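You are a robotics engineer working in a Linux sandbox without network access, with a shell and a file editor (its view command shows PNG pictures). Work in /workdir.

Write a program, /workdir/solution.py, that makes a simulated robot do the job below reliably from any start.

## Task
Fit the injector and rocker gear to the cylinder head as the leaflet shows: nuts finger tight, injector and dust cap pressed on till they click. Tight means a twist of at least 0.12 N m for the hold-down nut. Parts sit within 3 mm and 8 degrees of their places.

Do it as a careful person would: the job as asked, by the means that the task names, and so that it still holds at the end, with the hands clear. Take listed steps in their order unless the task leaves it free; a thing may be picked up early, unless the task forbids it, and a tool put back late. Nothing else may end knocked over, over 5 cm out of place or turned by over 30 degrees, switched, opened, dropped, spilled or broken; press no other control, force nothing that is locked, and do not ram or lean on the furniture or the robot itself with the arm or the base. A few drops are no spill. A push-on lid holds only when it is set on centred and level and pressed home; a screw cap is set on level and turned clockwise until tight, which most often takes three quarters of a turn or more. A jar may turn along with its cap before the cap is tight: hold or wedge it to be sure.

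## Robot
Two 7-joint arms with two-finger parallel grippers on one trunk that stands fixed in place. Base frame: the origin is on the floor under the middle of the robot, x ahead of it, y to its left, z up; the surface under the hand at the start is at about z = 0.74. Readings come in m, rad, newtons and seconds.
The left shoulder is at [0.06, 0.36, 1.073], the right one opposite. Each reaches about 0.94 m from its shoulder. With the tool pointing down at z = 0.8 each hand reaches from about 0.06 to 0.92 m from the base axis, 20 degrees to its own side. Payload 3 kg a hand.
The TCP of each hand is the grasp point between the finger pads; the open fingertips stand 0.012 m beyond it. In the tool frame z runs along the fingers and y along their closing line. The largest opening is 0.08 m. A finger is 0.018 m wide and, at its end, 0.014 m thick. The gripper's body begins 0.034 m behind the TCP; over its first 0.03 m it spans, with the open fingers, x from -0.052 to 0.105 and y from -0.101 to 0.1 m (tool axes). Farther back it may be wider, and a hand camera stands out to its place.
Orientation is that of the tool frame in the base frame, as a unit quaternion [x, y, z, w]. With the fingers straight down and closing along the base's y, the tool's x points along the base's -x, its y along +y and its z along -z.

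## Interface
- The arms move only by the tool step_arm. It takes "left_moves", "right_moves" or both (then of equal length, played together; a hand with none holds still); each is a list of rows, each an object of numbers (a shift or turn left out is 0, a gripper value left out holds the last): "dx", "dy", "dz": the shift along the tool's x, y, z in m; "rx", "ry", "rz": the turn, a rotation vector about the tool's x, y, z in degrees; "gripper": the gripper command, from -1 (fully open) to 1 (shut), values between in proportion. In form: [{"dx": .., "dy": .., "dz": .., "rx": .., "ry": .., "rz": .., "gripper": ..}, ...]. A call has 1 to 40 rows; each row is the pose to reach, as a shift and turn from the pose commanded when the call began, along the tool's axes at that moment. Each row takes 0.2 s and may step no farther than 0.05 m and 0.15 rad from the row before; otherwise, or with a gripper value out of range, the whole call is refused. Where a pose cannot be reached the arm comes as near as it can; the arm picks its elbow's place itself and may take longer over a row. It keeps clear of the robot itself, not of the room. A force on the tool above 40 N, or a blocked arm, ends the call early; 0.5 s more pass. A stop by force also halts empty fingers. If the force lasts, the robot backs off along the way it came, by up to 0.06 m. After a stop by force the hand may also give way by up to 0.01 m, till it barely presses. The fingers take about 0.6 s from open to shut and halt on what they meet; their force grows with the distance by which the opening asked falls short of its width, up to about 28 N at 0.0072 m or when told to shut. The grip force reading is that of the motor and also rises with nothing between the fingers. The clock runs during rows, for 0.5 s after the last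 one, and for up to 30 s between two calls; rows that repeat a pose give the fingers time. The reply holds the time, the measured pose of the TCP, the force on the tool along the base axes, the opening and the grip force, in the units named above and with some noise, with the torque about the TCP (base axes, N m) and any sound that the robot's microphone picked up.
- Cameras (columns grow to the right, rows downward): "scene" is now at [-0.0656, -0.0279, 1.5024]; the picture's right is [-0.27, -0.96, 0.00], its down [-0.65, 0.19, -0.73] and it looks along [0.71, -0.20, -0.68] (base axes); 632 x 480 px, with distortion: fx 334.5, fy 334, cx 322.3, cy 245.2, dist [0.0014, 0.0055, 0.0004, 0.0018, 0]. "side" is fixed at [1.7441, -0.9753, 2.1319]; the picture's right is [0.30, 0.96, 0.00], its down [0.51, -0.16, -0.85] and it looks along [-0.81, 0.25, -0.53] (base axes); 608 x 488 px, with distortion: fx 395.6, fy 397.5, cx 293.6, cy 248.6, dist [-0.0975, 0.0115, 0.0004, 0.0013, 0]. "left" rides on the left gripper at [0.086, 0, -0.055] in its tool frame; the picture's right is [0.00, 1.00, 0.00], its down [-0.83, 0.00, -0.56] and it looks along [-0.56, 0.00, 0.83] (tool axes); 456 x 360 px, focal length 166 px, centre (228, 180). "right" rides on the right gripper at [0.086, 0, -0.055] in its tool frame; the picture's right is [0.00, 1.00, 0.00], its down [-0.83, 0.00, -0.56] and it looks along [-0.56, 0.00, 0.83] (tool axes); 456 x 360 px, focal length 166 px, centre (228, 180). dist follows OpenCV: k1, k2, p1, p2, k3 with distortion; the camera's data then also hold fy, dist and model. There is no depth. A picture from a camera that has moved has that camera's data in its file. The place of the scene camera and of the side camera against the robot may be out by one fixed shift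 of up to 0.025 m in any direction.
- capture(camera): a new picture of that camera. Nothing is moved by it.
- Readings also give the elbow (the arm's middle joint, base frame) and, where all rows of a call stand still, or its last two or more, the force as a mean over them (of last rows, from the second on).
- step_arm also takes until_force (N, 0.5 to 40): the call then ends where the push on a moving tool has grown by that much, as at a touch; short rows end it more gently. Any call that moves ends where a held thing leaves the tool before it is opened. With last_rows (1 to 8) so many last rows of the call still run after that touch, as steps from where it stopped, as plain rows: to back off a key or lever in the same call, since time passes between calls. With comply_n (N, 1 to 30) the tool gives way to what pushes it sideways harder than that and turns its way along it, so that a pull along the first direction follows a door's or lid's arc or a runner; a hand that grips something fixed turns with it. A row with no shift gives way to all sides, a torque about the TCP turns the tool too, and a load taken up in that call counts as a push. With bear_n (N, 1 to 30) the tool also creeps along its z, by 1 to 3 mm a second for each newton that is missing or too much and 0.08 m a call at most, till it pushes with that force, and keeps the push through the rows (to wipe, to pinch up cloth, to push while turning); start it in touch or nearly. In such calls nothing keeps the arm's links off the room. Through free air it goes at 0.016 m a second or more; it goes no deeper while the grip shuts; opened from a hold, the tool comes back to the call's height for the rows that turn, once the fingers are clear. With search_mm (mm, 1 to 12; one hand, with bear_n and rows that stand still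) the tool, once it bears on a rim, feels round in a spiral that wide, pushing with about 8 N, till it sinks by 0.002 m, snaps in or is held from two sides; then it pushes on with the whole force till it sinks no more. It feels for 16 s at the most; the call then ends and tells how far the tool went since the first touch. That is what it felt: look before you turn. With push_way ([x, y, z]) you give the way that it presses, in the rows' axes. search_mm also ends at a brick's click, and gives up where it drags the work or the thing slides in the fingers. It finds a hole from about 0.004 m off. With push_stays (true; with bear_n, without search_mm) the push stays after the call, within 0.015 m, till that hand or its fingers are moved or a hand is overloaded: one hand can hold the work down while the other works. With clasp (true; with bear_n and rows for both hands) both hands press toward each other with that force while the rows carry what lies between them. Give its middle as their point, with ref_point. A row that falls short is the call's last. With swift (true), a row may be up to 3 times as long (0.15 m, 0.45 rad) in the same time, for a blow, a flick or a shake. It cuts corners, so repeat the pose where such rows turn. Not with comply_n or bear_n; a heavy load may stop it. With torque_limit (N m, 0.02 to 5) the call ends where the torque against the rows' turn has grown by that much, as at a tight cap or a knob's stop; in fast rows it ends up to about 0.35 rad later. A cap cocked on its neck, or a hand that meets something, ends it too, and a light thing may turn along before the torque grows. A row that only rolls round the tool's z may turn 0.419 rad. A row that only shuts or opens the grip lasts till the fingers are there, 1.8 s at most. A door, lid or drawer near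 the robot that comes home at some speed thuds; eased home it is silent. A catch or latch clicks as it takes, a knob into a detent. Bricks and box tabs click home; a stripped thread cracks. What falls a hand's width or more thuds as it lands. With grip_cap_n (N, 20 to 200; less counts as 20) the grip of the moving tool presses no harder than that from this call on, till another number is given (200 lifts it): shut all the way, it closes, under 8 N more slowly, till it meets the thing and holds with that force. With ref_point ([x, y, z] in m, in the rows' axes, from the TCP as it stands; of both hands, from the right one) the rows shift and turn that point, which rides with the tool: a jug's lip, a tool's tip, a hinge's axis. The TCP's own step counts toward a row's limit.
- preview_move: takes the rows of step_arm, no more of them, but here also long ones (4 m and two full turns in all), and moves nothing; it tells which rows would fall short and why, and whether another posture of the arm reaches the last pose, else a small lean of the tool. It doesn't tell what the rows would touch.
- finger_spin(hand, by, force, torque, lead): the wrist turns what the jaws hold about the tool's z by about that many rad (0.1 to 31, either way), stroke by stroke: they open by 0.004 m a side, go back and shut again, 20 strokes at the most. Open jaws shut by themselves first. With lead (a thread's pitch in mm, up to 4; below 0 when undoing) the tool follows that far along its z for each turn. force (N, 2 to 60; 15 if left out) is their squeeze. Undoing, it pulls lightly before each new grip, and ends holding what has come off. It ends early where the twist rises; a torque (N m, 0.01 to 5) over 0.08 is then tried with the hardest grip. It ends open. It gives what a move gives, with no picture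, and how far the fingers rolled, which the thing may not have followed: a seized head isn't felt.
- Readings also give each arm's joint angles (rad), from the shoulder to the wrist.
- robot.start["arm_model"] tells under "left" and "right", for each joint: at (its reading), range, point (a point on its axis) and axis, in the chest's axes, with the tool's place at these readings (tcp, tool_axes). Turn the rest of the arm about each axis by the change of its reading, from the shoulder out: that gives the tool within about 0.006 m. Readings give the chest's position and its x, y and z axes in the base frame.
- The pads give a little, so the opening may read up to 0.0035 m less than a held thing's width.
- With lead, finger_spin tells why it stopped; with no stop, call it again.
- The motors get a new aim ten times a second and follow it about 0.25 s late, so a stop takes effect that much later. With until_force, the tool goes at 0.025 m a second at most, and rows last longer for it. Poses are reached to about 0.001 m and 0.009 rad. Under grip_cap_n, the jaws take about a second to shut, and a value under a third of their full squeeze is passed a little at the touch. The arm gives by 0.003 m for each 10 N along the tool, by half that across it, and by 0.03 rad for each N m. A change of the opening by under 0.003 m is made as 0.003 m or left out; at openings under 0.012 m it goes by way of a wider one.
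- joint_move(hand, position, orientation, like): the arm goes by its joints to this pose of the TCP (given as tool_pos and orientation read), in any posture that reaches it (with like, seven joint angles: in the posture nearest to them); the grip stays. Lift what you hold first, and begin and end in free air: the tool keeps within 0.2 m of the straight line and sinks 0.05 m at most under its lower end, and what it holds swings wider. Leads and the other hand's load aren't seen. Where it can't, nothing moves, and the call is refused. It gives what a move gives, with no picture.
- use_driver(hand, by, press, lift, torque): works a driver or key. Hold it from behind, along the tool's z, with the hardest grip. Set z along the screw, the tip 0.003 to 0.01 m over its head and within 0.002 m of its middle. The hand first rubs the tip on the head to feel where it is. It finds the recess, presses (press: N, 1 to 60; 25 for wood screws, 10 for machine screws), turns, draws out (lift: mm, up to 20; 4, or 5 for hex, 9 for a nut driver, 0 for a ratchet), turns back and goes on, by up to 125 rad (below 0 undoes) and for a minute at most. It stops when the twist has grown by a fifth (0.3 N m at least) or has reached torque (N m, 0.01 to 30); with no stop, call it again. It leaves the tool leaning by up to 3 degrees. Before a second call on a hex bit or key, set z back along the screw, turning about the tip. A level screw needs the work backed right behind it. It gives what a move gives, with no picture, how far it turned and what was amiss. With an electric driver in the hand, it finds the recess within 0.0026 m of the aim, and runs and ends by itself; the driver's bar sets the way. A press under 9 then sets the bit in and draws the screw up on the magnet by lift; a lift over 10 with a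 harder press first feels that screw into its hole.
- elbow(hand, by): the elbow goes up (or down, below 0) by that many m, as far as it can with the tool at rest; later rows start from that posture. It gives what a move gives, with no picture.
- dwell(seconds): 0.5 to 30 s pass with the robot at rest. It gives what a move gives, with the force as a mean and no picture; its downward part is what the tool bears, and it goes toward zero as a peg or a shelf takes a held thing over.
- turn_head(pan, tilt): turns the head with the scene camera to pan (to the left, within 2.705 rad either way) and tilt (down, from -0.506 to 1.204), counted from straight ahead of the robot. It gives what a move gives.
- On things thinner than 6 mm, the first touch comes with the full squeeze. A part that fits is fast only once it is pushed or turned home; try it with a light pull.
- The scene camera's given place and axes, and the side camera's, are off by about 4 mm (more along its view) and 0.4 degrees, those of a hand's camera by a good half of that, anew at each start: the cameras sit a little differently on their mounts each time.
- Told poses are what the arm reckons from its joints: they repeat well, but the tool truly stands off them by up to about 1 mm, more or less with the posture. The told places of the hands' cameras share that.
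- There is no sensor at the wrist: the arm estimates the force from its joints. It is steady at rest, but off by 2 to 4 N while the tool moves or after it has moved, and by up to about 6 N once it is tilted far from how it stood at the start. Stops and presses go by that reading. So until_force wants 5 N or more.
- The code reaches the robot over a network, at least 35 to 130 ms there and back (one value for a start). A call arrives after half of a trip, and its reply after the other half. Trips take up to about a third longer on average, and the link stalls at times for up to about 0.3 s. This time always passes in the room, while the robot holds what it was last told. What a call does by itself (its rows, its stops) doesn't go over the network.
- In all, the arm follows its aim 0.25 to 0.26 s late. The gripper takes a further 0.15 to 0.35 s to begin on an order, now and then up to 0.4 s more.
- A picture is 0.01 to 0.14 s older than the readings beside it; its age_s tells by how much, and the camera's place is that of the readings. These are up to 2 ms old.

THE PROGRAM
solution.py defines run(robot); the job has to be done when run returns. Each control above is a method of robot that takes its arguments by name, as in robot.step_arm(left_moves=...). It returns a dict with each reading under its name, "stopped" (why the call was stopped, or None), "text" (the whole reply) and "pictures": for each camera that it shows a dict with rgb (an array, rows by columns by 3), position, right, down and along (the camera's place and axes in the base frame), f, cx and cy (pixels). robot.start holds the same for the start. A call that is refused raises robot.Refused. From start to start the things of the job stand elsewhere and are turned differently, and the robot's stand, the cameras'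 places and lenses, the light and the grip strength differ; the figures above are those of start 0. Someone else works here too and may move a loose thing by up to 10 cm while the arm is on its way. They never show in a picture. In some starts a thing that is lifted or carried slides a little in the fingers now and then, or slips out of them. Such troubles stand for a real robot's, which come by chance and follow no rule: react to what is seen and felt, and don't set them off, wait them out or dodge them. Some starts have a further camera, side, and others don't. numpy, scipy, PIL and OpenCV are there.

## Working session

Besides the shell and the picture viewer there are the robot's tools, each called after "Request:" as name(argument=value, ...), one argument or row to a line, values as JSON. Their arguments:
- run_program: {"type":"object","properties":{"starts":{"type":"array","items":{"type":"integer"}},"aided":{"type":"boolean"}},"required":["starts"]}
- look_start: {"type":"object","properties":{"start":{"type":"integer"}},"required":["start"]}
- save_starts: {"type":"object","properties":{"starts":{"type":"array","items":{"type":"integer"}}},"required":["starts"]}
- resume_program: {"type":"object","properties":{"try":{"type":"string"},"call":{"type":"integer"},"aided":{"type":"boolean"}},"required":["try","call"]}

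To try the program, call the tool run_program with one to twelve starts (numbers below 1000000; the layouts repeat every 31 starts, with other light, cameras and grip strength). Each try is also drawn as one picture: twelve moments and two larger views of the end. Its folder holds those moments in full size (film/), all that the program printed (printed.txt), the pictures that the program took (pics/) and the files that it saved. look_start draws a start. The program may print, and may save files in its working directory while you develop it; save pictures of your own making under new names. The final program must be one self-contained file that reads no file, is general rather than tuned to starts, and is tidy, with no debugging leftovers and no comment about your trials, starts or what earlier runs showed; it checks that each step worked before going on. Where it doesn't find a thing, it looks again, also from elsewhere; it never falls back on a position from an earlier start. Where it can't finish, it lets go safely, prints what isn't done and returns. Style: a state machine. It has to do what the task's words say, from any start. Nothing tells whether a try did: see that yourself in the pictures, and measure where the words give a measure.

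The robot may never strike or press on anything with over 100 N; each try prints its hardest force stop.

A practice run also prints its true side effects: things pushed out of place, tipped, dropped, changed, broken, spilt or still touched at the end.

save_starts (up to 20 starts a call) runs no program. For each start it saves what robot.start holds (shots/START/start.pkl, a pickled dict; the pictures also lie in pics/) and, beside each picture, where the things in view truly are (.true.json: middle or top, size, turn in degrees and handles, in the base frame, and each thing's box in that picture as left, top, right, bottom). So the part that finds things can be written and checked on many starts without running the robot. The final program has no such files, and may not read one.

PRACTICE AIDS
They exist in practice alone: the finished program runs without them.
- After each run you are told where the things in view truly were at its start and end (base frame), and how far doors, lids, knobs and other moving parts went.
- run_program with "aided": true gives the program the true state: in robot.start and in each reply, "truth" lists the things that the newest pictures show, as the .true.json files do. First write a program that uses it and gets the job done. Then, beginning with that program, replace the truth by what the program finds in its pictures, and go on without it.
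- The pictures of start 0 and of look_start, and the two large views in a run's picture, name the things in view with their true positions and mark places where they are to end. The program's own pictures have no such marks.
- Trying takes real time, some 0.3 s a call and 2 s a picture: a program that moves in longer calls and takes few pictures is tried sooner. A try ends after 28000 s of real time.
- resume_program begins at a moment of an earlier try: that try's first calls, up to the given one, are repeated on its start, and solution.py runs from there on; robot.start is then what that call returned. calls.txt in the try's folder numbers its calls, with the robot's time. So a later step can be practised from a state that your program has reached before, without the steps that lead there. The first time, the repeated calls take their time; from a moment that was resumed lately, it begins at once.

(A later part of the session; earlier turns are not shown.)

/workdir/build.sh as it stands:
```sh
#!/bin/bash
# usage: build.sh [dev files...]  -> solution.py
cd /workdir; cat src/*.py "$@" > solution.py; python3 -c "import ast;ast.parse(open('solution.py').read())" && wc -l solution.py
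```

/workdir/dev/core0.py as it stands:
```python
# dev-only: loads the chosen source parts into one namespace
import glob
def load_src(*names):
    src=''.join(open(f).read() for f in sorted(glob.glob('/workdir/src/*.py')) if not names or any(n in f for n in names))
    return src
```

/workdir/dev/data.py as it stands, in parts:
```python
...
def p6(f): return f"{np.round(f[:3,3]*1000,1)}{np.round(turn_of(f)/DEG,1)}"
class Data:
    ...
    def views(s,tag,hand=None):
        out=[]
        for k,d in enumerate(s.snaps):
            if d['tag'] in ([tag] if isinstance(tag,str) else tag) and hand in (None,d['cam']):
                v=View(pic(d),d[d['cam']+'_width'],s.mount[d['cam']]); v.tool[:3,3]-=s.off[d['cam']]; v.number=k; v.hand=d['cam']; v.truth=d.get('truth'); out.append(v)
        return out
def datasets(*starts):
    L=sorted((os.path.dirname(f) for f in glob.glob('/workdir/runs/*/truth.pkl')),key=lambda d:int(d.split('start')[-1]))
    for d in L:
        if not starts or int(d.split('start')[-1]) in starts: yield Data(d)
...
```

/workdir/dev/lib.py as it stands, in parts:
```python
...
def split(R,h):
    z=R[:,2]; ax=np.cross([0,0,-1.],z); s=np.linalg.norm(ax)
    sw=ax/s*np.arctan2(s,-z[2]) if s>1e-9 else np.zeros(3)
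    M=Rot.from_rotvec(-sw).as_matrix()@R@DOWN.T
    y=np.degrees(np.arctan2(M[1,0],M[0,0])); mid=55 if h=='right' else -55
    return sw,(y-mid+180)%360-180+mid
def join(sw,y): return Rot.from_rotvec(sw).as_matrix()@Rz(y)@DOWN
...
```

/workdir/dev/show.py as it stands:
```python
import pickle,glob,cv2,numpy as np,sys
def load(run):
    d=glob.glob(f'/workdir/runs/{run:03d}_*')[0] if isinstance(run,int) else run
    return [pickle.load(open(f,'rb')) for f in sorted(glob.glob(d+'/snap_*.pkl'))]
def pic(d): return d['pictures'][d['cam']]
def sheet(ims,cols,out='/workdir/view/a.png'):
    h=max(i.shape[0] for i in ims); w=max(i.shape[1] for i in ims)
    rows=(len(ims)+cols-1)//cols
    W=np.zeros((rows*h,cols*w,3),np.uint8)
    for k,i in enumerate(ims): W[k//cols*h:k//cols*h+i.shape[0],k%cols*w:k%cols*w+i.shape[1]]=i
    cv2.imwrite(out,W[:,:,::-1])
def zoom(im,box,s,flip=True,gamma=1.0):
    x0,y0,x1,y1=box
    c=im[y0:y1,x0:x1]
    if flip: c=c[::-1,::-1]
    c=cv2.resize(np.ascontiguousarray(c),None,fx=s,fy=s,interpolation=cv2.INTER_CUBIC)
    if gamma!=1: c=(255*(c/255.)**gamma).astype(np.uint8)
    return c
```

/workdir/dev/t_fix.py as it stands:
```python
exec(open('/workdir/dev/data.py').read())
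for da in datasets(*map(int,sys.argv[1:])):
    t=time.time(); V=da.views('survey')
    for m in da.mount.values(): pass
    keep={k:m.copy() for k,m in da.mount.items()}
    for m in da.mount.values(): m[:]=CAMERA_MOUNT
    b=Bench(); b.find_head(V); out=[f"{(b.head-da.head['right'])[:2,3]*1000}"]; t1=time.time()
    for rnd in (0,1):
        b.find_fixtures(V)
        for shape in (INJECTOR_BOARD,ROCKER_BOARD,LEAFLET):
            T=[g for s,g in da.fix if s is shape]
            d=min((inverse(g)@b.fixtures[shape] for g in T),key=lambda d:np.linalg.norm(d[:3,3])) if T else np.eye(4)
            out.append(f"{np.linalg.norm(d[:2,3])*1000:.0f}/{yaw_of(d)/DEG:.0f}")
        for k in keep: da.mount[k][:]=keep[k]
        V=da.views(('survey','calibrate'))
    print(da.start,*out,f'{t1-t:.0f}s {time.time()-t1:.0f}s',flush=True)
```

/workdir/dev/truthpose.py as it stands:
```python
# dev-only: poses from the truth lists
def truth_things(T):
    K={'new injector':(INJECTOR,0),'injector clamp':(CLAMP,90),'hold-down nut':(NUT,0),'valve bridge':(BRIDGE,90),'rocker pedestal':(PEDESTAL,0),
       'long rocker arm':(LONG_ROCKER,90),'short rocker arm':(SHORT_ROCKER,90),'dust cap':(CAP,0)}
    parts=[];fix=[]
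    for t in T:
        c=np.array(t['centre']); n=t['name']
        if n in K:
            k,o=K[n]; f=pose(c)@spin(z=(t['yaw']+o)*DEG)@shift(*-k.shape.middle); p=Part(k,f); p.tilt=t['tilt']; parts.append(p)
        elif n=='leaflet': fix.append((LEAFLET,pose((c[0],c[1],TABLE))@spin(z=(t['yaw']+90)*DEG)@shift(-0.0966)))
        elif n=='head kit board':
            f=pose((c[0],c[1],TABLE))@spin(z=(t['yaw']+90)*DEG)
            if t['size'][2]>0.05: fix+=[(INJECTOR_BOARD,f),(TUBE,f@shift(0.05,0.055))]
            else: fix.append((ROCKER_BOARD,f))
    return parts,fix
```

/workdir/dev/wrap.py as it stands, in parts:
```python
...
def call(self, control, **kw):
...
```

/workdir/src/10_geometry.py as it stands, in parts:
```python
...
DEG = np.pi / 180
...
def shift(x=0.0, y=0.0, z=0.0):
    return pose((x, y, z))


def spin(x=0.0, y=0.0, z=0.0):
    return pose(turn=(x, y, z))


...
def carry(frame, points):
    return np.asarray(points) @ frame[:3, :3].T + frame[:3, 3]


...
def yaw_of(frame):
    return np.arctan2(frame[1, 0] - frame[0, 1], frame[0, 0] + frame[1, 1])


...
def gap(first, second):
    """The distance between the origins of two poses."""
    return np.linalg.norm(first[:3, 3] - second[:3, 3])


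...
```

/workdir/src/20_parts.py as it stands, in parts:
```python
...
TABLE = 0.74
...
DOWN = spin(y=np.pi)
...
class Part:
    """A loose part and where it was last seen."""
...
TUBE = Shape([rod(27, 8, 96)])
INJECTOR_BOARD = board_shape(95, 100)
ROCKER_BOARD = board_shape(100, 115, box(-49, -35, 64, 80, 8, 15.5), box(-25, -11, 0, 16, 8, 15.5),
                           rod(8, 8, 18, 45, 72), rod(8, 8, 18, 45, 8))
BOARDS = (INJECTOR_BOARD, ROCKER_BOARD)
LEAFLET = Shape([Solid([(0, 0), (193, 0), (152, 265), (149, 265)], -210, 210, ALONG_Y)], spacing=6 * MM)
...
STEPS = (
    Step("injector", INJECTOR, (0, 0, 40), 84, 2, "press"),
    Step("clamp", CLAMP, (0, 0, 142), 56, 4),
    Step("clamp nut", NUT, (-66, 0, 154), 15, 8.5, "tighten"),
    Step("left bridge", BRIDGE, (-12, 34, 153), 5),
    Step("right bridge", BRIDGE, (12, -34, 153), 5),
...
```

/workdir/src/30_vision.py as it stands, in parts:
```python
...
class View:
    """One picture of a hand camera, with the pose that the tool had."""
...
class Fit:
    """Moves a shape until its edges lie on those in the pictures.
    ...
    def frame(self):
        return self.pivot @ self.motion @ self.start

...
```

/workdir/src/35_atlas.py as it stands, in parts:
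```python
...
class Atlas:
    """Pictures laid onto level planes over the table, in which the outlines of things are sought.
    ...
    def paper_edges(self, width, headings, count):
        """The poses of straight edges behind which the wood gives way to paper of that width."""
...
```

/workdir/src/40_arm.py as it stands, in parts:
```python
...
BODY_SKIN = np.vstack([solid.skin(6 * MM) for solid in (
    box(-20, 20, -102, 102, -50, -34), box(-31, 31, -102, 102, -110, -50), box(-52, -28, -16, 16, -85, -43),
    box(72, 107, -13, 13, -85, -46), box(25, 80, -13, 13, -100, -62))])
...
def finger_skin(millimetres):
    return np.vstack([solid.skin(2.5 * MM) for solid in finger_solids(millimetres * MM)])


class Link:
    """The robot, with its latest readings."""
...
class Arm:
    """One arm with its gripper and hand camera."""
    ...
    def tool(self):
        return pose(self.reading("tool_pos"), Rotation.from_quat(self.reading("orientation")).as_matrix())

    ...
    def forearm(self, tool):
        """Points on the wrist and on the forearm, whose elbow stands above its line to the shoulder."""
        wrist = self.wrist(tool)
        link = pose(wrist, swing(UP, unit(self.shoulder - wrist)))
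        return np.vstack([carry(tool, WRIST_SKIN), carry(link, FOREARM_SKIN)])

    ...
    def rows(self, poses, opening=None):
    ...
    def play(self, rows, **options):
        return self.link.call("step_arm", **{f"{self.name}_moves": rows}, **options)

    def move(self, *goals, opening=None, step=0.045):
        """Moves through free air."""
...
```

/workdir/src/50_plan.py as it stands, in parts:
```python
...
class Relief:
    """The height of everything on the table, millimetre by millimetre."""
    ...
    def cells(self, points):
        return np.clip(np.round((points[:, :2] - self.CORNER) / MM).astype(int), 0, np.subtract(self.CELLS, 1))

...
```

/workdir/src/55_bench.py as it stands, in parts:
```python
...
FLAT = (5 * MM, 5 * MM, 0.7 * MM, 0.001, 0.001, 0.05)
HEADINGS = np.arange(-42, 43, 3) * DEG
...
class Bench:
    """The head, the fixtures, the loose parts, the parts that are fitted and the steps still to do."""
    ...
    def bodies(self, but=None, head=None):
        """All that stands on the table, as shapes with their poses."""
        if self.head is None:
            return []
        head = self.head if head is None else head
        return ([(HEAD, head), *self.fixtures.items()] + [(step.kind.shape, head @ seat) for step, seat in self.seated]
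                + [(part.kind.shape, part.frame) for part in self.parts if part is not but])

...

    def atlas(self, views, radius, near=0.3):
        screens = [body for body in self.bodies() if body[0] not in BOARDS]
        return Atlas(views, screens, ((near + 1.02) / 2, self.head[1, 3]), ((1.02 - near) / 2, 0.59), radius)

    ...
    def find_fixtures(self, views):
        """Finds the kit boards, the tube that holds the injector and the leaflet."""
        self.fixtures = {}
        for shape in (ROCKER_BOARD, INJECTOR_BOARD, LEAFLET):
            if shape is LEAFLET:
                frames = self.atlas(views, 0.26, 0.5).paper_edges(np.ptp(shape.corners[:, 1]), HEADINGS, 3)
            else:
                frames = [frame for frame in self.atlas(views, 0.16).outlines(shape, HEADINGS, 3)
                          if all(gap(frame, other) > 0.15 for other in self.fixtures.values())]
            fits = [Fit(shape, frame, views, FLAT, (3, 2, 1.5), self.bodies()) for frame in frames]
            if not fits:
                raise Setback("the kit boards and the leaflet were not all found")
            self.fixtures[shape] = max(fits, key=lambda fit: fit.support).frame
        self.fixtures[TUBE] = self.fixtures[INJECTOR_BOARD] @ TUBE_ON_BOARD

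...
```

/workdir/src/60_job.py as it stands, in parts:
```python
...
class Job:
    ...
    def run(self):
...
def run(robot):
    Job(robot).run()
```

```bash
cd /workdir && cat > dev/t_leaf.py <<'EOF'
exec(open('/workdir/dev/data.py').read())
_b=Atlas.best; M=[]
def best(self,*a): r=_b(self,*a); M[:]=[m for m,_ in r]; return r
Atlas.best=best
for da in datasets(*map(int,sys.argv[1:])):
    V=da.views(('survey','calibrate')); b=Bench(); b.head=da.head['right']; b.fixtures={s:f for s,f in da.fix if s in BOARDS}
    T=[g for s,g in da.fix if s is LEAFLET][0]
    fr=b.atlas(V,0.26,0.5).paper_edges(0.42,HEADINGS,4); out=[]
    for m,f in zip(M,fr):
        F=Fit(LEAFLET,f,V,FLAT,(3,2,1.5),b.bodies()); out.append(f"{gap(f,T)*1000:.0f}>{gap(F.frame,T)*1000:.0f} m{m:.2f} s{F.support:.2f}"+(f" {F.frame[:2,3]}" if gap(f,T)>0.1 else ''))
    print(da.start,T[:2,3],' | '.join(out),flush=True)
EOF
(python3 dev/t_leaf.py 4 14 16 19 0 > /tmp/a.txt &  python3 dev/t_leaf.py 20 21 23 25 29 >/tmp/b.txt; wait); cat /tmp/a.txt /tmp/b.txt
```

```text
0 [0.83 0.1 ] 4>4 m0.24 s0.70 | 589>588 m0.23 s0.13 [ 0.51 -0.39] | 617>616 m0.23 s0.13 [ 0.51 -0.43] | 658>658 m0.22 s0.13 [ 0.51 -0.47]
4 [0.88 0.18] 670>669 m0.25 s0.11 [ 0.6  -0.43] | 696>695 m0.25 s0.11 [ 0.59 -0.45] | 598>597 m0.25 s0.12 [ 0.6  -0.35] | 3>4 m0.23 s0.67
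14 [ 0.85 -0.01] 13>11 m0.27 s0.45 | 45>45 m0.27 s0.38 | 629>627 m0.25 s0.12 [ 0.55 -0.56] | 653>654 m0.25 s0.13 [ 0.54 -0.59]
16 [0.84 0.25] 555>556 m0.25 s0.13 [ 0.5  -0.19] | 612>612 m0.24 s0.12 [ 0.5  -0.26] | 678>678 m0.24 s0.10 [ 0.5  -0.34] | 4>3 m0.22 s0.63
19 [0.84 0.17] 315>315 m0.28 s0.13 [0.53 0.13] | 308>308 m0.26 s0.14 [0.54 0.24] | 306>306 m0.26 s0.14 [0.54 0.22] | 306>306 m0.26 s0.15 [0.53 0.2 ]
20 [0.86 0.19] 724>724 m0.25 s0.07 [ 0.63 -0.5 ] | 707>706 m0.25 s0.06 [ 0.63 -0.48] | 582>583 m0.25 s0.07 [ 0.65 -0.36] | 597>597 m0.24 s0.07 [ 0.65 -0.37]
21 [0.87 0.15] 576>575 m0.24 s0.09 [ 0.6  -0.36] | 560>559 m0.24 s0.12 [ 0.6  -0.34] | 711>712 m0.22 s0.08 [ 0.59 -0.51] | 2>4 m0.22 s0.67
23 [0.83 0.2 ] 762>761 m0.24 s0.07 [ 0.61 -0.53] | 1>4 m0.24 s0.64 | 307>307 m0.24 s0.12 [0.54 0.1 ] | 659>659 m0.24 s0.10 [ 0.59 -0.41]
25 [0.84 0.24] 661>661 m0.27 s0.08 [ 0.61 -0.38] | 636>636 m0.26 s0.08 [ 0.62 -0.36] | 685>684 m0.26 s0.09 [ 0.6  -0.41] | 716>716 m0.26 s0.09 [ 0.59 -0.44]
29 [0.82 0.19] 601>600 m0.27 s0.08 [ 0.65 -0.39] | 497>497 m0.27 s0.09 [ 0.68 -0.29] | 1>4 m0.24 s0.67 | 255>255 m0.22 s0.12 [0.58 0.12]
```

```bash
cd /workdir && python3 - <<'EOF'
p='src/55_bench.py'; s=open(p).read()
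s=s.replace('''    def atlas(self, views, radius, near=0.3):
        screens = [body for body in self.bodies() if body[0] not in BOARDS]
''','''    def atlas(self, views, radius, near=0.3, floors=BOARDS):
        """An atlas of the table, without the known bodies but for those that things may lie on."""
        screens = [body for body in self.bodies() if body[0] not in floors]
''')
s=s.replace("self.atlas(views, 0.26, 0.5).paper_edges(np.ptp(shape.corners[:, 1]), HEADINGS, 3)","self.atlas(views, 0.26, 0.5, ()).paper_edges(np.ptp(shape.corners[:, 1]), HEADINGS, 6)")
s=s.replace("fits = [Fit(shape, frame, views, FLAT, (3, 2, 1.5), self.bodies()) for frame in frames]","fits = [Fit(shape, frame, views, FLAT, (6, 4, 3, 2, 1.5), self.bodies()) for frame in frames]")
open(p,'w').write(s)
EOF
(python3 dev/t_fix.py $(seq 0 15) > /tmp/a.txt &  python3 dev/t_fix.py $(seq 16 30) >/tmp/b.txt; wait); cat /tmp/a.txt /tmp/b.txt | sed 's/\[.*\]//' | paste - - -
```

```text
0  2/-0 3/0 1/1 1/-0 0/0 1/1 2s 8s	1  2/-0 2/0 0/-0 2/0 1/0 0/0 2s 8s	2  4/0 4/-0 4/0 1/0 1/-0 1/0 2s 8s
3  2/-0 4/0 5/0 2/-0 1/0 2/0 2s 8s	4  2/0 2/0 2/-0 1/0 1/-0 1/-0 2s 8s	5  0/-0 2/-0 1/-0 2/0 1/-0 1/0 2s 8s
6  5/0 4/-0 3/0 0/-0 1/-0 1/0 2s 8s	7  2/1 2/-0 1/-0 1/0 1/-0 1/-0 2s 9s	8  2/0 2/-0 3/0 1/-0 1/-0 2/0 2s 8s
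9  0/-0 3/-0 2/0 1/0 0/0 0/0 2s 8s	10  2/-0 2/-1 4/-0 0/-0 0/-1 2/-0 2s 8s	11  1/-0 3/0 2/0 2/0 0/-0 1/0 2s 9s
12  4/0 3/-0 2/0 2/0 1/-1 1/0 2s 9s	13  3/-0 1/0 1/0 2/0 1/0 1/0 2s 9s	14  5/0 4/-0 2/-1 1/0 1/-0 8/-0 2s 8s
15  4/-0 3/-0 3/-1 1/0 1/-0 2/-0 2s 9s	16  1/-0 3/-0 0/-1 1/-0 0/-0 1/0 2s 8s	17  4/-0 4/0 5/0 0/-0 1/0 1/0 2s 8s
18  1/-1 3/-1 2/-0 0/-0 1/-1 1/0 2s 9s	19  2/-0 5/-1 3/-0 1/0 1/-0 2/-0 2s 8s	20  3/-0 4/0 2/0 1/-0 1/-0 1/0 2s 9s
21  2/0 3/0 1/-0 1/0 1/0 1/0 2s 8s	22  4/0 1/-0 4/-0 1/0 1/0 2/-0 2s 8s	23  3/0 4/0 1/-0 2/0 1/0 1/-0 2s 9s
24  0/0 3/-0 3/0 1/-0 1/0 1/0 2s 9s	25  2/0 4/-0 2/-1 1/0 1/-0 2/-0 2s 9s	26  2/0 8/0 1/0 1/0 1/0 1/-0 2s 8s
27  2/-0 1/0 4/1 1/-0 1/0 2/1 2s 9s	28  2/-0 4/0 2/0 1/-0 1/0 1/0 2s 9s	29  4/0 2/0 4/0 2/0 1/0 1/0 2s 8s
30  1/-0 2/-0 3/0 1/0 1/-0 3/0 2s 9s		
```

```bash
cd /workdir && ./build.sh dev/wrap.py
```

```text
1725 solution.py
```

Request:
run_program(
  starts=[0,3,5,7],
  aided=true,
)

```text
start 0: the program ran to its end; ended at 718 s after 347 calls; force stops 0; side effects: none; picture: runs/014_start0/film.png
truly, at the start (base frame, m): injector clamp middle [0.418, -0.025, 0.746], turned -102.0 degrees; valve bridge middle [0.897, -0.543, 0.747], turned 156.0 degrees; long rocker arm middle [0.658, -0.367, 0.76], turned 105.0 degrees; valve bridge middle [0.63, -0.525, 0.755], turned 73.0 degrees; short rocker arm middle [0.644, -0.455, 0.763], turned -88.0 degrees; rocker pedestal middle [0.382, -0.535, 0.761], turned 85.0 degrees; new injector middle [0.694, 0.081, 0.831], turned -90.0 degrees; dust cap middle [0.587, 0.07, 0.755], turned -174.0 degrees; hold-down nut middle [0.688, 0.199, 0.747], turned -164.0 degrees; hold-down nut middle [0.582, -0.07, 0.754], turned -115.0 degrees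; hold-down nut middle [0.547, 0.192, 0.747], turned -171.0 degrees; head kit board middle [0.611, -0.466, 0.749], turned -88.0 degrees; head kit board middle [0.643, 0.027, 0.788], turned -90.0 degrees; leaflet middle [0.929, 0.109, 0.873], turned -84.0 degrees
truly, at the end (base frame, m): injector clamp middle [0.609, -0.21, 0.888], turned -90.0 degrees; valve bridge middle [0.653, -0.243, 0.9], turned 90.0 degrees; long rocker arm middle [0.658, -0.367, 0.76], turned 105.0 degrees; valve bridge middle [0.627, -0.176, 0.9], turned 90.0 degrees; short rocker arm middle [0.644, -0.455, 0.763], turned -88.0 degrees; rocker pedestal middle [0.382, -0.535, 0.761], turned 85.0 degrees; new injector middle [0.64, -0.21, 0.859], turned -104.0 degrees; dust cap middle [0.586, 0.07, 0.756], turned -174.0 degrees; hold-down nut middle [0.688, 0.199, 0.747], turned -164.0 degrees; hold-down nut middle [0.582, -0.07, 0.754], turned -115.0 degrees; hold-down nut middle [0.574, -0.21, 0.9], turned 72.0 degrees; head kit board middle [0.611, -0.466, 0.749], turned -88.0 degrees; head kit board middle [0.643, 0.027, 0.788], turned -90.0 degrees
Setback: the right arm has no place to look from.
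Setback: the right arm has no place to look from.
Setback: the right arm has no place to look from.
Setback: the right arm has no place to look from.
Setback: the right arm has no place to look from.
Setback: the right arm has no place to look from.
Setback: the right arm has no place to look from.
Not done: pedestal, long rocker, short rocker, left rocker nut, right rocker nut, dust cap

start 3: the program ran to its end; ended at 389 s after 242 calls; force stops 0; side effects: ch clamp is still touched; picture: runs/014_start3/film.png
truly, at the start (base frame, m): injector clamp middle [0.758, 0.172, 0.751], turned 44.0 degrees; valve bridge middle [0.405, -0.175, 0.747], turned 20.0 degrees; long rocker arm middle [0.742, -0.166, 0.762], turned -74.0 degrees; valve bridge middle [0.674, -0.471, 0.747], turned -126.0 degrees; short rocker arm middle [0.641, -0.304, 0.763], turned -179.0 degrees; rocker pedestal middle [0.539, -0.344, 0.767], turned -176.0 degrees; new injector middle [0.697, 0.296, 0.831], turned -91.0 degrees; dust cap middle [0.55, 0.185, 0.755], turned 53.0 degrees; hold-down nut middle [0.437, 0.255, 0.747], turned 149.0 degrees; hold-down nut middle [0.742, 0.388, 0.747], turned 93.0 degrees; hold-down nut middle [0.473, 0.086, 0.747], turned -163.0 degrees; head kit board middle [0.673, -0.266, 0.749], turned -92.0 degrees; head kit board middle [0.646, 0.242, 0.788], turned -91.0 degrees
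truly, at the end (base frame, m): injector clamp middle [0.808, 0.2, 0.746], turned 62.0 degrees; valve bridge middle [0.405, -0.175, 0.747], turned 20.0 degrees; long rocker arm middle [0.742, -0.166, 0.762], turned -74.0 degrees; valve bridge middle [0.674, -0.471, 0.747], turned -126.0 degrees; short rocker arm middle [0.641, -0.304, 0.763], turned -179.0 degrees; rocker pedestal middle [0.539, -0.344, 0.767], turned -176.0 degrees; new injector middle [0.64, -0.01, 0.859], turned -120.0 degrees; dust cap middle [0.55, 0.185, 0.756], turned 53.0 degrees; hold-down nut middle [0.437, 0.255, 0.747], turned 149.0 degrees; hold-down nut middle [0.742, 0.388, 0.747], turned 93.0 degrees; hold-down nut middle [0.473, 0.086, 0.747], turned -163.0 degrees; head kit board middle [0.645, 0.242, 0.788], turned -91.0 degrees; leaflet middle [0.95, 0.281, 0.873], turned -89.0 degrees
Setback: the clamp does not lie as it did.
Setback: the fingers have too little room at the clamp.
Setback: the fingers met something on their way to the clamp.
Setback: the fingers met something on their way to the clamp.
Setback: the fingers met something on their way to the clamp.
Setback: the fingers met something on their way to the clamp.
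Setback: the fingers met something on their way to the clamp.
Not done: clamp, clamp nut, left bridge, right bridge, pedestal, long rocker, short rocker, left rocker nut, right rocker nut, dust cap

start 5: the program ran to its end; ended at 1469 s after 721 calls; force stops 1, the hardest at 40 N; side effects: none; picture: runs/014_start5/film.png
truly, at the start (base frame, m): injector clamp middle [0.684, 0.423, 0.746], turned -157.0 degrees; valve bridge middle [0.457, -0.025, 0.747], turned 153.0 degrees; long rocker arm middle [0.747, -0.458, 0.754], turned 120.0 degrees; valve bridge middle [0.455, -0.33, 0.747], turned -57.0 degrees; short rocker arm middle [0.782, -0.132, 0.755], turned -91.0 degrees; rocker pedestal middle [0.852, -0.335, 0.761], turned 43.0 degrees; new injector middle [0.69, 0.295, 0.831], turned -90.0 degrees; dust cap middle [0.674, 0.249, 0.755], turned 144.0 degrees; hold-down nut middle [0.445, 0.084, 0.747], turned 118.0 degrees; hold-down nut middle [0.501, 0.046, 0.747], turned -67.0 degrees; hold-down nut middle [0.678, 0.122, 0.747], turned 45.0 degrees; head kit board middle [0.645, -0.275, 0.749], turned -90.0 degrees; head kit board middle [0.64, 0.24, 0.788], turned -90.0 degrees
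truly, at the end (base frame, m): injector clamp middle [0.609, -0.01, 0.888], turned -90.0 degrees; valve bridge middle [0.651, -0.044, 0.9], turned -90.0 degrees; long rocker arm middle [0.69, 0.025, 0.915], turned -90.0 degrees; valve bridge middle [0.627, 0.024, 0.9], turned -91.0 degrees; short rocker arm middle [0.702, -0.043, 0.915], turned -88.0 degrees; rocker pedestal middle [0.716, -0.01, 0.883], turned 90.0 degrees; new injector middle [0.64, -0.01, 0.859], turned -120.0 degrees; dust cap middle [0.64, -0.01, 0.934], turned 78.0 degrees; hold-down nut middle [0.574, -0.01, 0.9], turned 132.0 degrees; hold-down nut middle [0.716, -0.044, 0.93], turned 134.0 degrees; hold-down nut middle [0.716, 0.024, 0.93], turned 74.0 degrees
Setback: no pedestal can be gripped where it lies.
Setback: the left arm did not get there (stopped in row 7 (left hand): the force on the tool passed its limit at 40 N (the readings are from after the stop); the commanded pose is now the measured one).
Setback: the fingers met something on their way to the nut.
Setback: the fingers have too little room at the nut.
Setback: the fingers have too little room at the dust cap.

start 7: the program ran to its end; ended at 1379 s after 711 calls; force stops 1, the hardest at 40 N; side effects: none; picture: runs/014_start7/film.png
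truly, at the start (base frame, m): injector clamp middle [0.594, 0.046, 0.754], turned -56.0 degrees; valve bridge middle [0.636, -0.288, 0.755], turned 172.0 degrees; long rocker arm middle [0.429, -0.352, 0.754], turned -173.0 degrees; valve bridge middle [0.892, -0.404, 0.747], turned 154.0 degrees; short rocker arm middle [0.46, -0.122, 0.755], turned -49.0 degrees; rocker pedestal middle [0.816, -0.169, 0.761], turned 61.0 degrees; new injector middle [0.7, 0.179, 0.831], turned -94.0 degrees; dust cap middle [0.705, 0.274, 0.748], turned 132.0 degrees; hold-down nut middle [0.432, 0.231, 0.747], turned 16.0 degrees; hold-down nut middle [0.491, -0.016, 0.747], turned 13.0 degrees; hold-down nut middle [0.729, 0.123, 0.754], turned 34.0 degrees; head kit board middle [0.645, -0.375, 0.749], turned -90.0 degrees; head kit board middle [0.646, 0.127, 0.788], turned -94.0 degrees
truly, at the end (base frame, m): injector clamp middle [0.609, -0.11, 0.888], turned -90.0 degrees; valve bridge middle [0.636, -0.288, 0.755], turned 171.0 degrees; long rocker arm middle [0.429, -0.352, 0.754], turned -173.0 degrees; valve bridge middle [0.651, -0.144, 0.9], turned -90.0 degrees; short rocker arm middle [0.46, -0.122, 0.755], turned -49.0 degrees; rocker pedestal middle [0.884, -0.198, 0.761], turned -66.0 degrees; new injector middle [0.64, -0.11, 0.859], turned -121.0 degrees; dust cap middle [0.705, 0.274, 0.748], turned 132.0 degrees; hold-down nut middle [0.574, -0.11, 0.9], turned 11.0 degrees; hold-down nut middle [0.491, -0.016, 0.747], turned 13.0 degrees; hold-down nut middle [0.729, 0.123, 0.754], turned 34.0 degrees; head kit board middle [0.645, -0.375, 0.749], turned -90.0 degrees; head kit board middle [0.646, 0.127, 0.788], turned -94.0 degrees; leaflet middle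 [1.276, -0.11, 0.873], turned 90.0 degrees
Setback: the right bridge does not go on.
Setback: the right bridge does not go on.
Setback: the right bridge does not go on.
Setback: the right bridge does not go on.
Setback: the right arm did not get there (stopped in row 9 (right hand): the held thing left the tool; the commanded pose is now the measured one).
Setback: no pedestal can be gripped where it lies.
Setback: no pedestal can be gripped where it lies.
Setback: no pedestal can be gripped where it lies.
Setback: no pedestal can be gripped where it lies.
Setback: no pedestal can be gripped where it lies.
Setback: no pedestal can be gripped where it lies.
Not done: pedestal, long rocker, short rocker, left rocker nut, right rocker nut, dust cap
```

```bash
cd /workdir && cut -c1-210 runs/014_start5/log.txt | grep -v "see_head" | sed -n 1,22p; echo ...; grep -n -B8 -A3 "EXC" runs/014_start5/log.txt | cut -c1-230 | sed -n 1,70p
```

```text
== survey [injector] #0 t=0 cpu=0 pic 0
== calibrate [injector] #32 t=40 cpu=6 pic 10
== find_parts [injector] #64 t=99 cpu=24 pic 20
  recognise pedestal v[20, 21] sup 0.35 moved [0.5 1.3 2.2][0.8 1.  3.4] at [ 863.9 -336.3  767.2] lean 91 err [-24.5  24.1   5.7] true tilt 0 yaw 40.0
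  recognise clamp v[22, 23] sup 0.70 moved [-1.7 -0.8  0.1][ 0.   0.  -0.1] at [696.4 395.4 740.1] lean 0 err [ 0.2  0.6 -0.2] true tilt 0 yaw -157.0
  recognise long rocker v[24, 25] sup 0.63 moved [ 0.  -0.   0.3][0.7 0.1 0. ] at [ 722.7 -471.8  741.2] lean 5 err [-0.1 -0.3 -0.2] true tilt 5 yaw 120.0
  recognise short rocker v[26, 27] sup 0.62 moved [0. 0. 0.][ 0.   0.  -0.1] at [ 796.6 -131.9  740. ] lean 0 err [0.1 0.4 0. ] true tilt 0 yaw -91.0
  recognise bridge v[28, 29] sup 0.61 moved [-0.1 -0.1  0.1][ 0.  -0.  -0.1] at [ 455.1 -330.1  740.1] lean 0 err [ 0.1 -0.1  0.2] true tilt 0 yaw -57.0
  recognise bridge v[30, 31] sup 0.63 moved [ 0.  -0.2  0.1][ 0. -0.  0.] at [456.9 -25.  740.1] lean 0 err [-0.1 -0.   0.2] true tilt 0 yaw 153.0
  recognise dust cap v[32, 33] sup 0.66 moved [-0.  -0.   0.3][-0. -0.  0.] at [673.9 249.5 746.2] lean 0 err [-0.1  0.5 -1.6] true tilt 0 yaw 144.0
  recognise nut v[34, 35] sup 0.58 moved [-0.2 -0.2 -0.1][-0.  -0.  -2.5] at [444.5  84.3 739.9] lean 0 err [-0.5  0.3 -0.8] true tilt 0 yaw 118.0
  recognise nut v[36, 37] sup 0.55 moved [-0.  -0.   0.2][ 0.  -0.   0.1] at [500.8  46.6 740.2] lean 0 err [-0.2  0.6 -0.5] true tilt 0 yaw -67.0
  #125 t=239 step_a l n=1  pos=[746.7 162.4 811.8] F=[0.3, -0.4, 0.2] w=79.9  
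  recognise nut v[38, 39] sup 0.57 moved [ 0.1 -0.1 -0.3][-0.   0.  -0.2] at [678.3 122.3 739.7] lean 0 err [ 0.3  0.3 -1. ] true tilt 0 yaw 45.0
== choose [injector] #131 t=247 cpu=56 pic 40
== inspect [injector] #131 t=247 cpu=56 pic 40 plan left cost 0.0 pitch 0 x 0 depth 4.0 open 31 seat True lean 0
  follow d=2.9 injector v[40, 41] sup 0.68 moved [ 0.3 -2.4  0.6][-0.3  0.   0. ] at [689.4 294.5 750.5] lean 0 err [-0.6  0.1 -1.5] true tilt 0 yaw -90.0
== pick [injector] #137 t=254 cpu=56 pic 42
  #141 t=260 step_a l n=11 {'until_force': 12} pos=[689.  295.3 882.5] F=[-0.3, 0.7, -0.4] w=31.3  
  #145 t=263 step_a l n=1  pos=[690.2 294.9 883.2] F=[-0.1, -0.3, 0.7] w=19.0  
  see_held injector v[42] sup 0.57 moved [ 0.3  0.2 -0.1][-0.  -0.5  0. ] at [689.5 294.8 850.9] lean 1 err [ 0.1  0.  -1.1] true tilt 0 yaw -90.0
== align [injector] #148 t=266 cpu=56 pic 43
...
114-== insert [right bridge] #318 t=596 cpu=65 pic 71 held [-8.8  0.  17. ][   0.7 -169.    -0.1]
115-  #319 t=597 step_a r n=3 {'until_force': 9} pos=[663.2 -43.7 908.3] F=[1.0, 0.6, 3.3] w=14.6 h=0.2 
116-== release [right bridge] #319 t=597 cpu=65 pic 71
117-  #320 t=598 step_a r n=1  pos=[663.2 -43.8 908.3] F=[0.2, 1.1, 0.2] w=20.7  
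118-== check [right bridge] #321 t=600 cpu=65 pic 71
119-  see_head head v[71] sup 0.61 moved [ 0.1  0.1 -0.2][-0.   0.1  0.1] at [639.6  -9.6 739.7] lean 0 
120-  check bridge v[71] sup 0.53 moved [0.1 0.1 1. ][-0.2 -0.2 -0.3] at [651.5 -43.6 893.7] lean 0 err [0.5 0.4 0.8] true tilt 0 yaw -90.0
121-== choose [pedestal] #323 t=601 cpu=65 pic 72
122:  EXC Setback('no pedestal can be gripped where it lies')
123-== recover [pedestal] #323 t=601 cpu=67 pic 72
124-== choose [pedestal] #323 t=601 cpu=67 pic 72
125-== survey [pedestal] #323 t=601 cpu=67 pic 72
--
193-== release [short rocker] #491 t=809 cpu=83 pic 107
194-  #492 t=810 step_a r n=1  pos=[713.6 -42.9 917. ] F=[0.7, 0.5, -0.8] w=38.1  
195-== check [short rocker] #493 t=811 cpu=83 pic 107
196-  see_head head v[107] sup 0.72 moved [-0.1  0.2 -0.1][-0.   0.   0.1] at [639.7  -9.7 739.8] lean 0 
197-  check short rocker v[107] sup 0.65 moved [-0.2  0.4 -0.4][-0.7  0.2  0. ] at [715.3 -43.  900. ] lean 1 err [-0.2  0.2  0.1] true tilt 0 yaw -90.0
198-== choose [left rocker nut] #495 t=812 cpu=83 pic 108
199-== inspect [left rocker nut] #495 t=812 cpu=87 pic 108 plan left cost 5.0 pitch -4 x 0 depth 1.5 open 27 seat True lean 4
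200-  #501 t=829 step_a l n=7  pos=[678.9 123.1 781.1] F=[1.4, 1.9, 0.8] w=26.9  stops so far: 1, the hardest at 40 N | stopped in row 7 (left hand): the force on the tool passed its limit at 40 N (the readings are from after the 
201:  EXC Setback('the left arm did not get there (stopped in row 7 (left hand): the force on the tool passed its limit at 40 N (the readings are from after the stop); the commanded pose is now the measured one)')
202-== recover [left rocker nut] #501 t=829 cpu=87 pic 109
203-== choose [left rocker nut] #501 t=829 cpu=87 pic 109
204-== inspect [left rocker nut] #501 t=829 cpu=91 pic 109 plan left cost 5.0 pitch -4 x 0 depth 1.5 open 27 seat True lean 4
--
208-  dwell ['stops so far: 1, the hardest at 40 N']
209-  follow d=0.4 nut v[109, 110] sup 0.54 moved [ 0.   0.2 -0.2][-0.   0.  -0.5] at [678.4 122.6 739.8] lean 0 err [ 0.4  0.6 -0.9] true tilt 0 yaw 45.0
210-== pick [left rocker nut] #507 t=839 cpu=91 pic 111
211-  #508 t=840 step_a l n=1  pos=[679.  123.6 779.2] F=[2.3, 3.9, -2.0] w=26.9  stops so far: 1, the hardest at 40 N
212-  #509 t=840 step_a l n=1  pos=[678.9 123.6 779.2] F=[2.1, 3.5, -1.7] w=26.9  stops so far: 1, the hardest at 40 N
213-  #510 t=841 step_a l n=1  pos=[678.5 123.7 779.3] F=[2.2, 3.7, -1.7] w=26.9  stops so far: 1, the hardest at 40 N
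214-  #511 t=843 step_a l n=5 {'until_force': 12} pos=[678.2 123.4 769.6] F=[1.1, 2.2, -1.0] w=26.9  stops so far: 1, the hardest at 40 N | stopped in row 4 (left hand): touch
215-  #512 t=844 step_a l n=3 {'until_force': 12} pos=[678.2 123.4 768.2] F=[-0.6, 5.8, 1.5] w=26.9  stops so far: 1, the hardest at 40 N | stopped in row 3 (left hand): touch
216:  EXC Setback('the fingers met something on their way to the nut')
217-== recover [left rocker nut] #512 t=844 cpu=91 pic 111
218-== choose [left rocker nut] #512 t=844 cpu=91 pic 111
219-== inspect [left rocker nut] #512 t=844 cpu=94 pic 111 plan left cost 4.6 pitch 0 x 0 depth 1.5 open 29 seat True lean 10
220-  #513 t=849 step_a l n=8  pos=[650.4  75.8 906.9] F=[-0.1, 1.4, -0.3] w=29.6  stops so far: 1, the hardest at 40 N
221-  #514 t=850 step_a l n=1  pos=[649.4  79.5 906.8] F=[0.4, -1.0, 0.1] w=29.6  stops so far: 1, the hardest at 40 N
222-  dwell ['stops so far: 1, the hardest at 40 N']
223-  #517 t=853 step_a l n=6  pos=[673.2 123.9 782. ] F=[0.1, 0.2, 0.0] w=29.6  stops so far: 1, the hardest at 40 N
224-  dwell ['stops so far: 1, the hardest at 40 N']
225-  follow d=0.5 nut v[111, 112] sup 0.55 moved [ 0.   0.  -0.3][-0.  -0.  -0.3] at [678.3 122.2 739.7] lean 0 err [ 0.3  0.2 -1. ] true tilt 0 yaw 45.0
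226:  EXC Setback('the fingers have too little room at the nut')
227-== recover [left rocker nut] #519 t=854 cpu=95 pic 113
228-== choose [left rocker nut] #519 t=854 cpu=95 pic 113
229-== inspect [left rocker nut] #519 t=854 cpu=98 pic 113 plan left cost 5.2 pitch -4 x 0 depth 4.0 open 29 seat True lean 4
--
378-== choose [dust cap] #647 t=1371 cpu=104 pic 130
379-== inspect [dust cap] #647 t=1371 cpu=105 pic 130 plan left cost 7.1 pitch -12 x 0 depth 4.0 open 30 seat False lean 12
380-  #648 t=1376 step_a r n=17  pos=[ 360.6 -519.7 1140.5] F=[0.7, 1.3, -0.2] w=20.7  stops so far: 1, the hardest at 40 N
381-  #649 t=1381 step_a l n=15  pos=[705.6 267.2 858.8] F=[-0.8, 0.9, -0.5] w=29.9  stops so far: 1, the hardest at 40 N
382-  dwell ['stops so far: 1, the hardest at 40 N']
383-  #652 t=1383 step_a l n=5  pos=[672.4 249.2 788.6] F=[-0.4, -0.1, 0.7] w=29.9  stops so far: 1, the hardest at 40 N
384-  dwell ['stops so far: 1, the hardest at 40 N']
385-  follow d=0.8 dust cap v[130, 131] sup 0.55 moved [0.6 0.3 0.4][-0.  -0.  -4.6] at [674.5 249.8 746.6] lean 0 err [ 0.5  0.8 -2.2] true tilt 0 yaw 144.0
386:  EXC Setback('the fingers have too little room at the dust cap')
387-== recover [dust cap] #654 t=1384 cpu=105 pic 132
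388-== choose [dust cap] #654 t=1384 cpu=105 pic 132
389-== inspect [dust cap] #654 t=1384 cpu=107 pic 132 plan left cost 6.8 pitch 12 x 0 depth 4.0 open 30 seat False lean 12
```

```bash
cd /workdir && grep -n -E "#(49[6-9]|50[0-9]|51[0-2]) " runs/014_start5/all.txt | cut -c1-260; cat > dev/hand_map.py <<'EOF'
# usage: hand_map.py run snap : draws relief + hand skin from a snapshot
exec(open('/workdir/dev/data.py').read())
K={s.kind.name:s.kind for s in STEPS}; SH=dict(LEAFLET=LEAFLET,TUBE=TUBE,A=INJECTOR_BOARD,B=ROCKER_BOARD); ST={s.name:s for s in STEPS}
def state(run,call):
    f=[f for f in sorted(glob.glob(f'/workdir/runs/{run}/state_*.pkl')) if int(f[-8:-4])<=call][-1]; S=pickle.load(open(f,'rb'))
    b=Bench(); b.head=S['head'][1]; b.fixtures={SH[k]:f for k,f in S['fixtures']}; b.parts=[Part(K[k],f) for k,f in S['parts']]; b.seated=[(ST[n],f) for n,f in S['seated']]; b.steps=list(STEPS[len(b.seated):])
    class R: pass
    r=R(); r.start=pickle.load(open(f'/workdir/shots/{int(run.split("start")[1])%31}/start.pkl','rb')); link=Link(r); arms=[Arm(link,n) for n in('left','right')]
    for a,h,m,o in zip(arms,S['head'],S['mount'],S['off']): a.head=h; a.mount[:]=m; a.camera_offsets=o
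    return b,arms
def view_of(run,k,arms):
    d=pickle.load(open(f'/workdir/runs/{run}/snap_{k:03d}.pkl','rb')); a=arms[d['cam']=='right']
    v=View(pic(d),d[d['cam']+'_width'],a.mount); v.tool[:3,3]-=np.median(a.camera_offsets,axis=0); v.number=k; v.d=d; return v
def topmap(b,pts,c,half=200,size=400):
    rel=Relief(b.bodies()); H=rel.grown[0]; c=rel.cells(np.array([c]))[0]
    im=H[c[0]-half:c[0]+half,c[1]-half:c[1]+half][::-1,::-1]; im=cv2.applyColorMap(np.clip(np.sqrt((im-TABLE+1e-6)/0.27)*255,0,255).astype(np.uint8),cv2.COLORMAP_TURBO)[:,:,::-1].copy()
    for q in rel.cells(pts): im[np.clip(half-1-(q[0]-c[0]),0,2*half-1),np.clip(half-1-(q[1]-c[1]),0,2*half-1)]=255
    return cv2.resize(im,(size,size),interpolation=cv2.INTER_AREA)
EOF
python3 - <<'EOF'
exec(open('/workdir/dev/hand_map.py').read())
b,arms=state('014_start5',505); v=view_of('014_start5',110,arms)
print(p6(v.tool),yaw_of(v.tool@DOWN)/DEG)
ims=[topmap(b,np.vstack([carry(v.tool,np.vstack([BODY_SKIN,finger_skin(27)])),arms[0].forearm(v.tool)[::2]]),v.tool[:3,3],size=360),v.rgb.astype(np.uint8)]
sheet(ims,2)
EOF
```

```text
437:    #496 t=820.1 r n=17 last=[346.4, -471.0, -202.7, 0.3, 4.1, 0.7, 0] pos=[ 358.8 -518.  1142.3] F=[-1.3, 1.3, 0.4] w=38.1 q=[-2.309, 1.281, 2.323, 2.452, -0.799, 1.77, 0.342]
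438:    #497 t=820.8 r n=1 last=[-1.2, -2.0, 2.3, -0.3, 0.1, -0.2, 0] pos=[ 359.8 -520.1 1140.4] F=[0.5, 1.4, 0.2] w=38.1 q=[-2.307, 1.283, 2.313, 2.45, -0.801, 1.766, 0.337]
439:    #498 t=825.8 l n=18 last=[-305.4, -441.7, 222.5, 3.6, -2.9, 105.4, 0.3] pos=[665.2  76.9 917.7] F=[-0.3, -0.1, -2.3] w=26.9 q=[-0.283, 0.723, 0.841, 1.712, -0.552, 0.965, -1.094]
440:  #501 t=829 step_a l n=7  pos=[678.9 123.1 781.1] F=[1.4, 1.9, 0.8] w=26.9  stops so far: 1, the hardest at 40 N | stopped in row 7 (left hand): the force on the tool passed its limit at 40 N (the readings are from after the stop); the commanded pose is n
442:== recover [left rocker nut] #501 t=829 cpu=87 pic 109
443:== choose [left rocker nut] #501 t=829 cpu=87 pic 109
444:== inspect [left rocker nut] #501 t=829 cpu=91 pic 109 plan left cost 5.0 pitch -4 x 0 depth 1.5 open 27 seat True lean 4
445:  #502 t=835 step_a l n=6  pos=[665.9  78.9 917.5] F=[0.0, 0.1, 0.1] w=26.9  stops so far: 1, the hardest at 40 N
447:  #505 t=838 step_a l n=7  pos=[678.  123.4 779. ] F=[-1.3, 2.7, -0.4] w=26.9  stops so far: 1, the hardest at 40 N
450:== pick [left rocker nut] #507 t=839 cpu=91 pic 111
451:  #508 t=840 step_a l n=1  pos=[679.  123.6 779.2] F=[2.3, 3.9, -2.0] w=26.9  stops so far: 1, the hardest at 40 N
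452:  #509 t=840 step_a l n=1  pos=[678.9 123.6 779.2] F=[2.1, 3.5, -1.7] w=26.9  stops so far: 1, the hardest at 40 N
453:  #510 t=841 step_a l n=1  pos=[678.5 123.7 779.3] F=[2.2, 3.7, -1.7] w=26.9  stops so far: 1, the hardest at 40 N
454:  #511 t=843 step_a l n=5 {'until_force': 12} pos=[678.2 123.4 769.6] F=[1.1, 2.2, -1.0] w=26.9  stops so far: 1, the hardest at 40 N | stopped in row 4 (left hand): touch
455:  #512 t=844 step_a l n=3 {'until_force': 12} pos=[678.2 123.4 768.2] F=[-0.6, 5.8, 1.5] w=26.9  stops so far: 1, the hardest at 40 N | stopped in row 3 (left hand): touch
457:== recover [left rocker nut] #512 t=844 cpu=91 pic 111
458:== choose [left rocker nut] #512 t=844 cpu=91 pic 111
459:== inspect [left rocker nut] #512 t=844 cpu=94 pic 111 plan left cost 4.6 pitch 0 x 0 depth 1.5 open 29 seat True lean 10
[677.9 123.4 779.1][141.3 107.4  -5.3] -105.53816161560076
```

View /workdir/view/a.png

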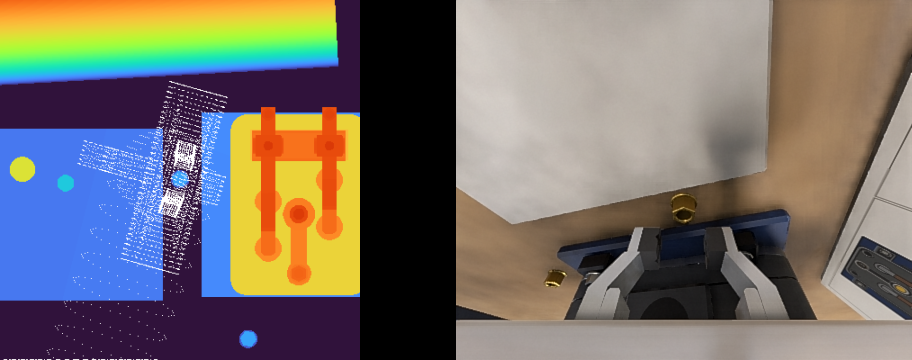

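```bash
cd /workdir && cat > dev/probe.py <<'EOF'
def run(robot):
    link=Link(robot); L,R=Arm(link,'left'),Arm(link,'right')
    class J: steps=[]; held=None
    JOB[0]=J; J.bench=J
    R.move(R.rest)
    face=0.64-0.090; y=-0.01
    L.move(shift(0.40,0.05,1.0)@DOWN,opening=0.02)
    def touch(tool,name):
        pts=carry(tool,np.vstack([BODY_SKIN,finger_skin(20)])); pts=pts[(pts[:,2]<0.8442)&(np.abs(pts[:,1]-y)<0.07)]
        tool=shift(face-pts[:,0].max()-0.028)@tool
        L.move(tool)
        r=L.play(L.rows([shift(0.001*k)@tool for k in range(1,40)]),until_force=6)
        t=L.tool; pts=carry(t,np.vstack([BODY_SKIN,finger_skin(20)])); pts=pts[(pts[:,2]<0.8442)&(np.abs(pts[:,1]-y)<0.07)]
        print(name,'tcp to face',round((face-t[0,3])*1000,1),'model gap',round((face-pts[:,0].max())*1000,1),bool(r['stopped']),r['left_wrist_force'],r['left_ft_torque'])
        L.move(shift(-0.03)@t)
    touch(shift(0.4,y,0.835)@DOWN,'finger')
    for psi in (0,-15,-30,-60,15):
        for z in (0.775,0.80) if psi in (0,-15) else (0.775,):
            a=psi*DEG; d=0.09*np.sign(psi)*np.cos(a) if abs(psi)>20 else 0.03*np.sign(psi)
            L.move(shift(0.42,y,0.86)@spin(z=a)@DOWN)
            touch(shift(0.4,y+d,z)@spin(z=a)@DOWN,f'psi {psi} z {z}')
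    L.move(shift(0.42,y+0.1,1.0)@DOWN); 
    L.move(shift(0.50,0.05,1.0)@spin(z=-90*DEG)@DOWN)
    link.call('turn_head',pan=0.1,tilt=0.75)
    for cam in ('scene',):
        cv2.imwrite(cam+'_a.png',link.robot.capture(camera=cam)['pictures'][cam]['rgb'][:,:,::-1])
EOF
./build.sh dev/wrap.py dev/probe.py; python3 - <<'EOF'
import pickle,numpy as np,cv2
s=pickle.load(open('/workdir/shots/0/start.pkl','rb'))
for h in('left','right'):
    m=s['arm_model'][h]
    print(h,{k:v for k,v in m.items() if k!='joints'} if isinstance(m,dict) else '')
    for j in (m['joints'] if 'joints' in m else []): print('  ',j)
im=s['pictures']['side']['rgb'][:,:,::-1]
cv2.imwrite('/workdir/view/a.png',cv2.resize(im[130:330,170:450],None,fx=3,fy=3,interpolation=cv2.INTER_CUBIC))
EOF
```

```text
1751 solution.py
left {'at': [0.25656, 0.22951, 0.09442, 1.54043, -0.02164, 1.37288, 0.35308], 'range': [[-2.86234, 2.86234], [-1.72788, 1.72788], [-2.86234, 2.86234], [0.10472, 3.03687], [-2.86234, 2.86234], [-0.57596, 3.12414], [-3.64774, 2.07694]], 'point': [[0.06, 0.36, 0.0], [0.06, 0.36, 0.0], [0.1295, 0.3418, 0.3077], [0.2049, 0.3139, 0.289], [0.5741, 0.1799, 0.2943], [0.5741, 0.1799, 0.2943], [0.6566, 0.1495, 0.1873]], 'axis': [[0.0, 0.0, -1.0], [0.2538, 0.9673, 0.0], [-0.22, 0.0577, -0.9738], [0.3414, 0.9397, -0.0214], [-0.9201, 0.3388, 0.1968], [0.3455, 0.9384, -0.0002], [0.0003, 0.0, 1.0]], 'slides': [False, False, False, False, False, False, False], 'tcp': [0.6566, 0.1495, 0.0873], 'tool_axes': [[-1.0, -0.0004, 0.0003], [-0.0004, 1.0, 0.0], [-0.0003, 0.0, -1.0]]}
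right {'at': [0.04939, -0.43214, 0.08308, 2.4953, 0.03927, 1.07792, 0.10559], 'range': [[-2.86234, 2.86234], [-1.72788, 1.72788], [-2.86234, 2.86234], [0.10472, 3.03687], [-2.86234, 2.86234], [-0.57596, 3.12414], [-3.64774, 2.07694]], 'point': [[0.06, -0.36, 0.0], [0.06, -0.36, 0.0], [-0.0722, -0.3665, 0.2869], [0.002, -0.356, 0.3214], [0.3768, -0.3128, 0.2121], [0.3768, -0.3128, 0.2121], [0.4643, -0.3035, 0.1051]], 'axis': [[0.0, 0.0, 1.0], [-0.0493, 0.9988, 0.0], [-0.4183, -0.0207, 0.9081], [-0.1244, 0.9916, -0.0347], [0.8758, 0.0933, -0.4736], [-0.106, 0.9944, -0.0002], [-0.0004, -0.0003, -1.0]], 'slides': [False, False, False, False, False, False, False], 'tcp': [0.4642, -0.3036, 0.0051], 'tool_axes': [[-1.0, -0.0006, 0.0004], [-0.0006, 1.0, -0.0003], [-0.0004, -0.0003, -1.0]]}
```

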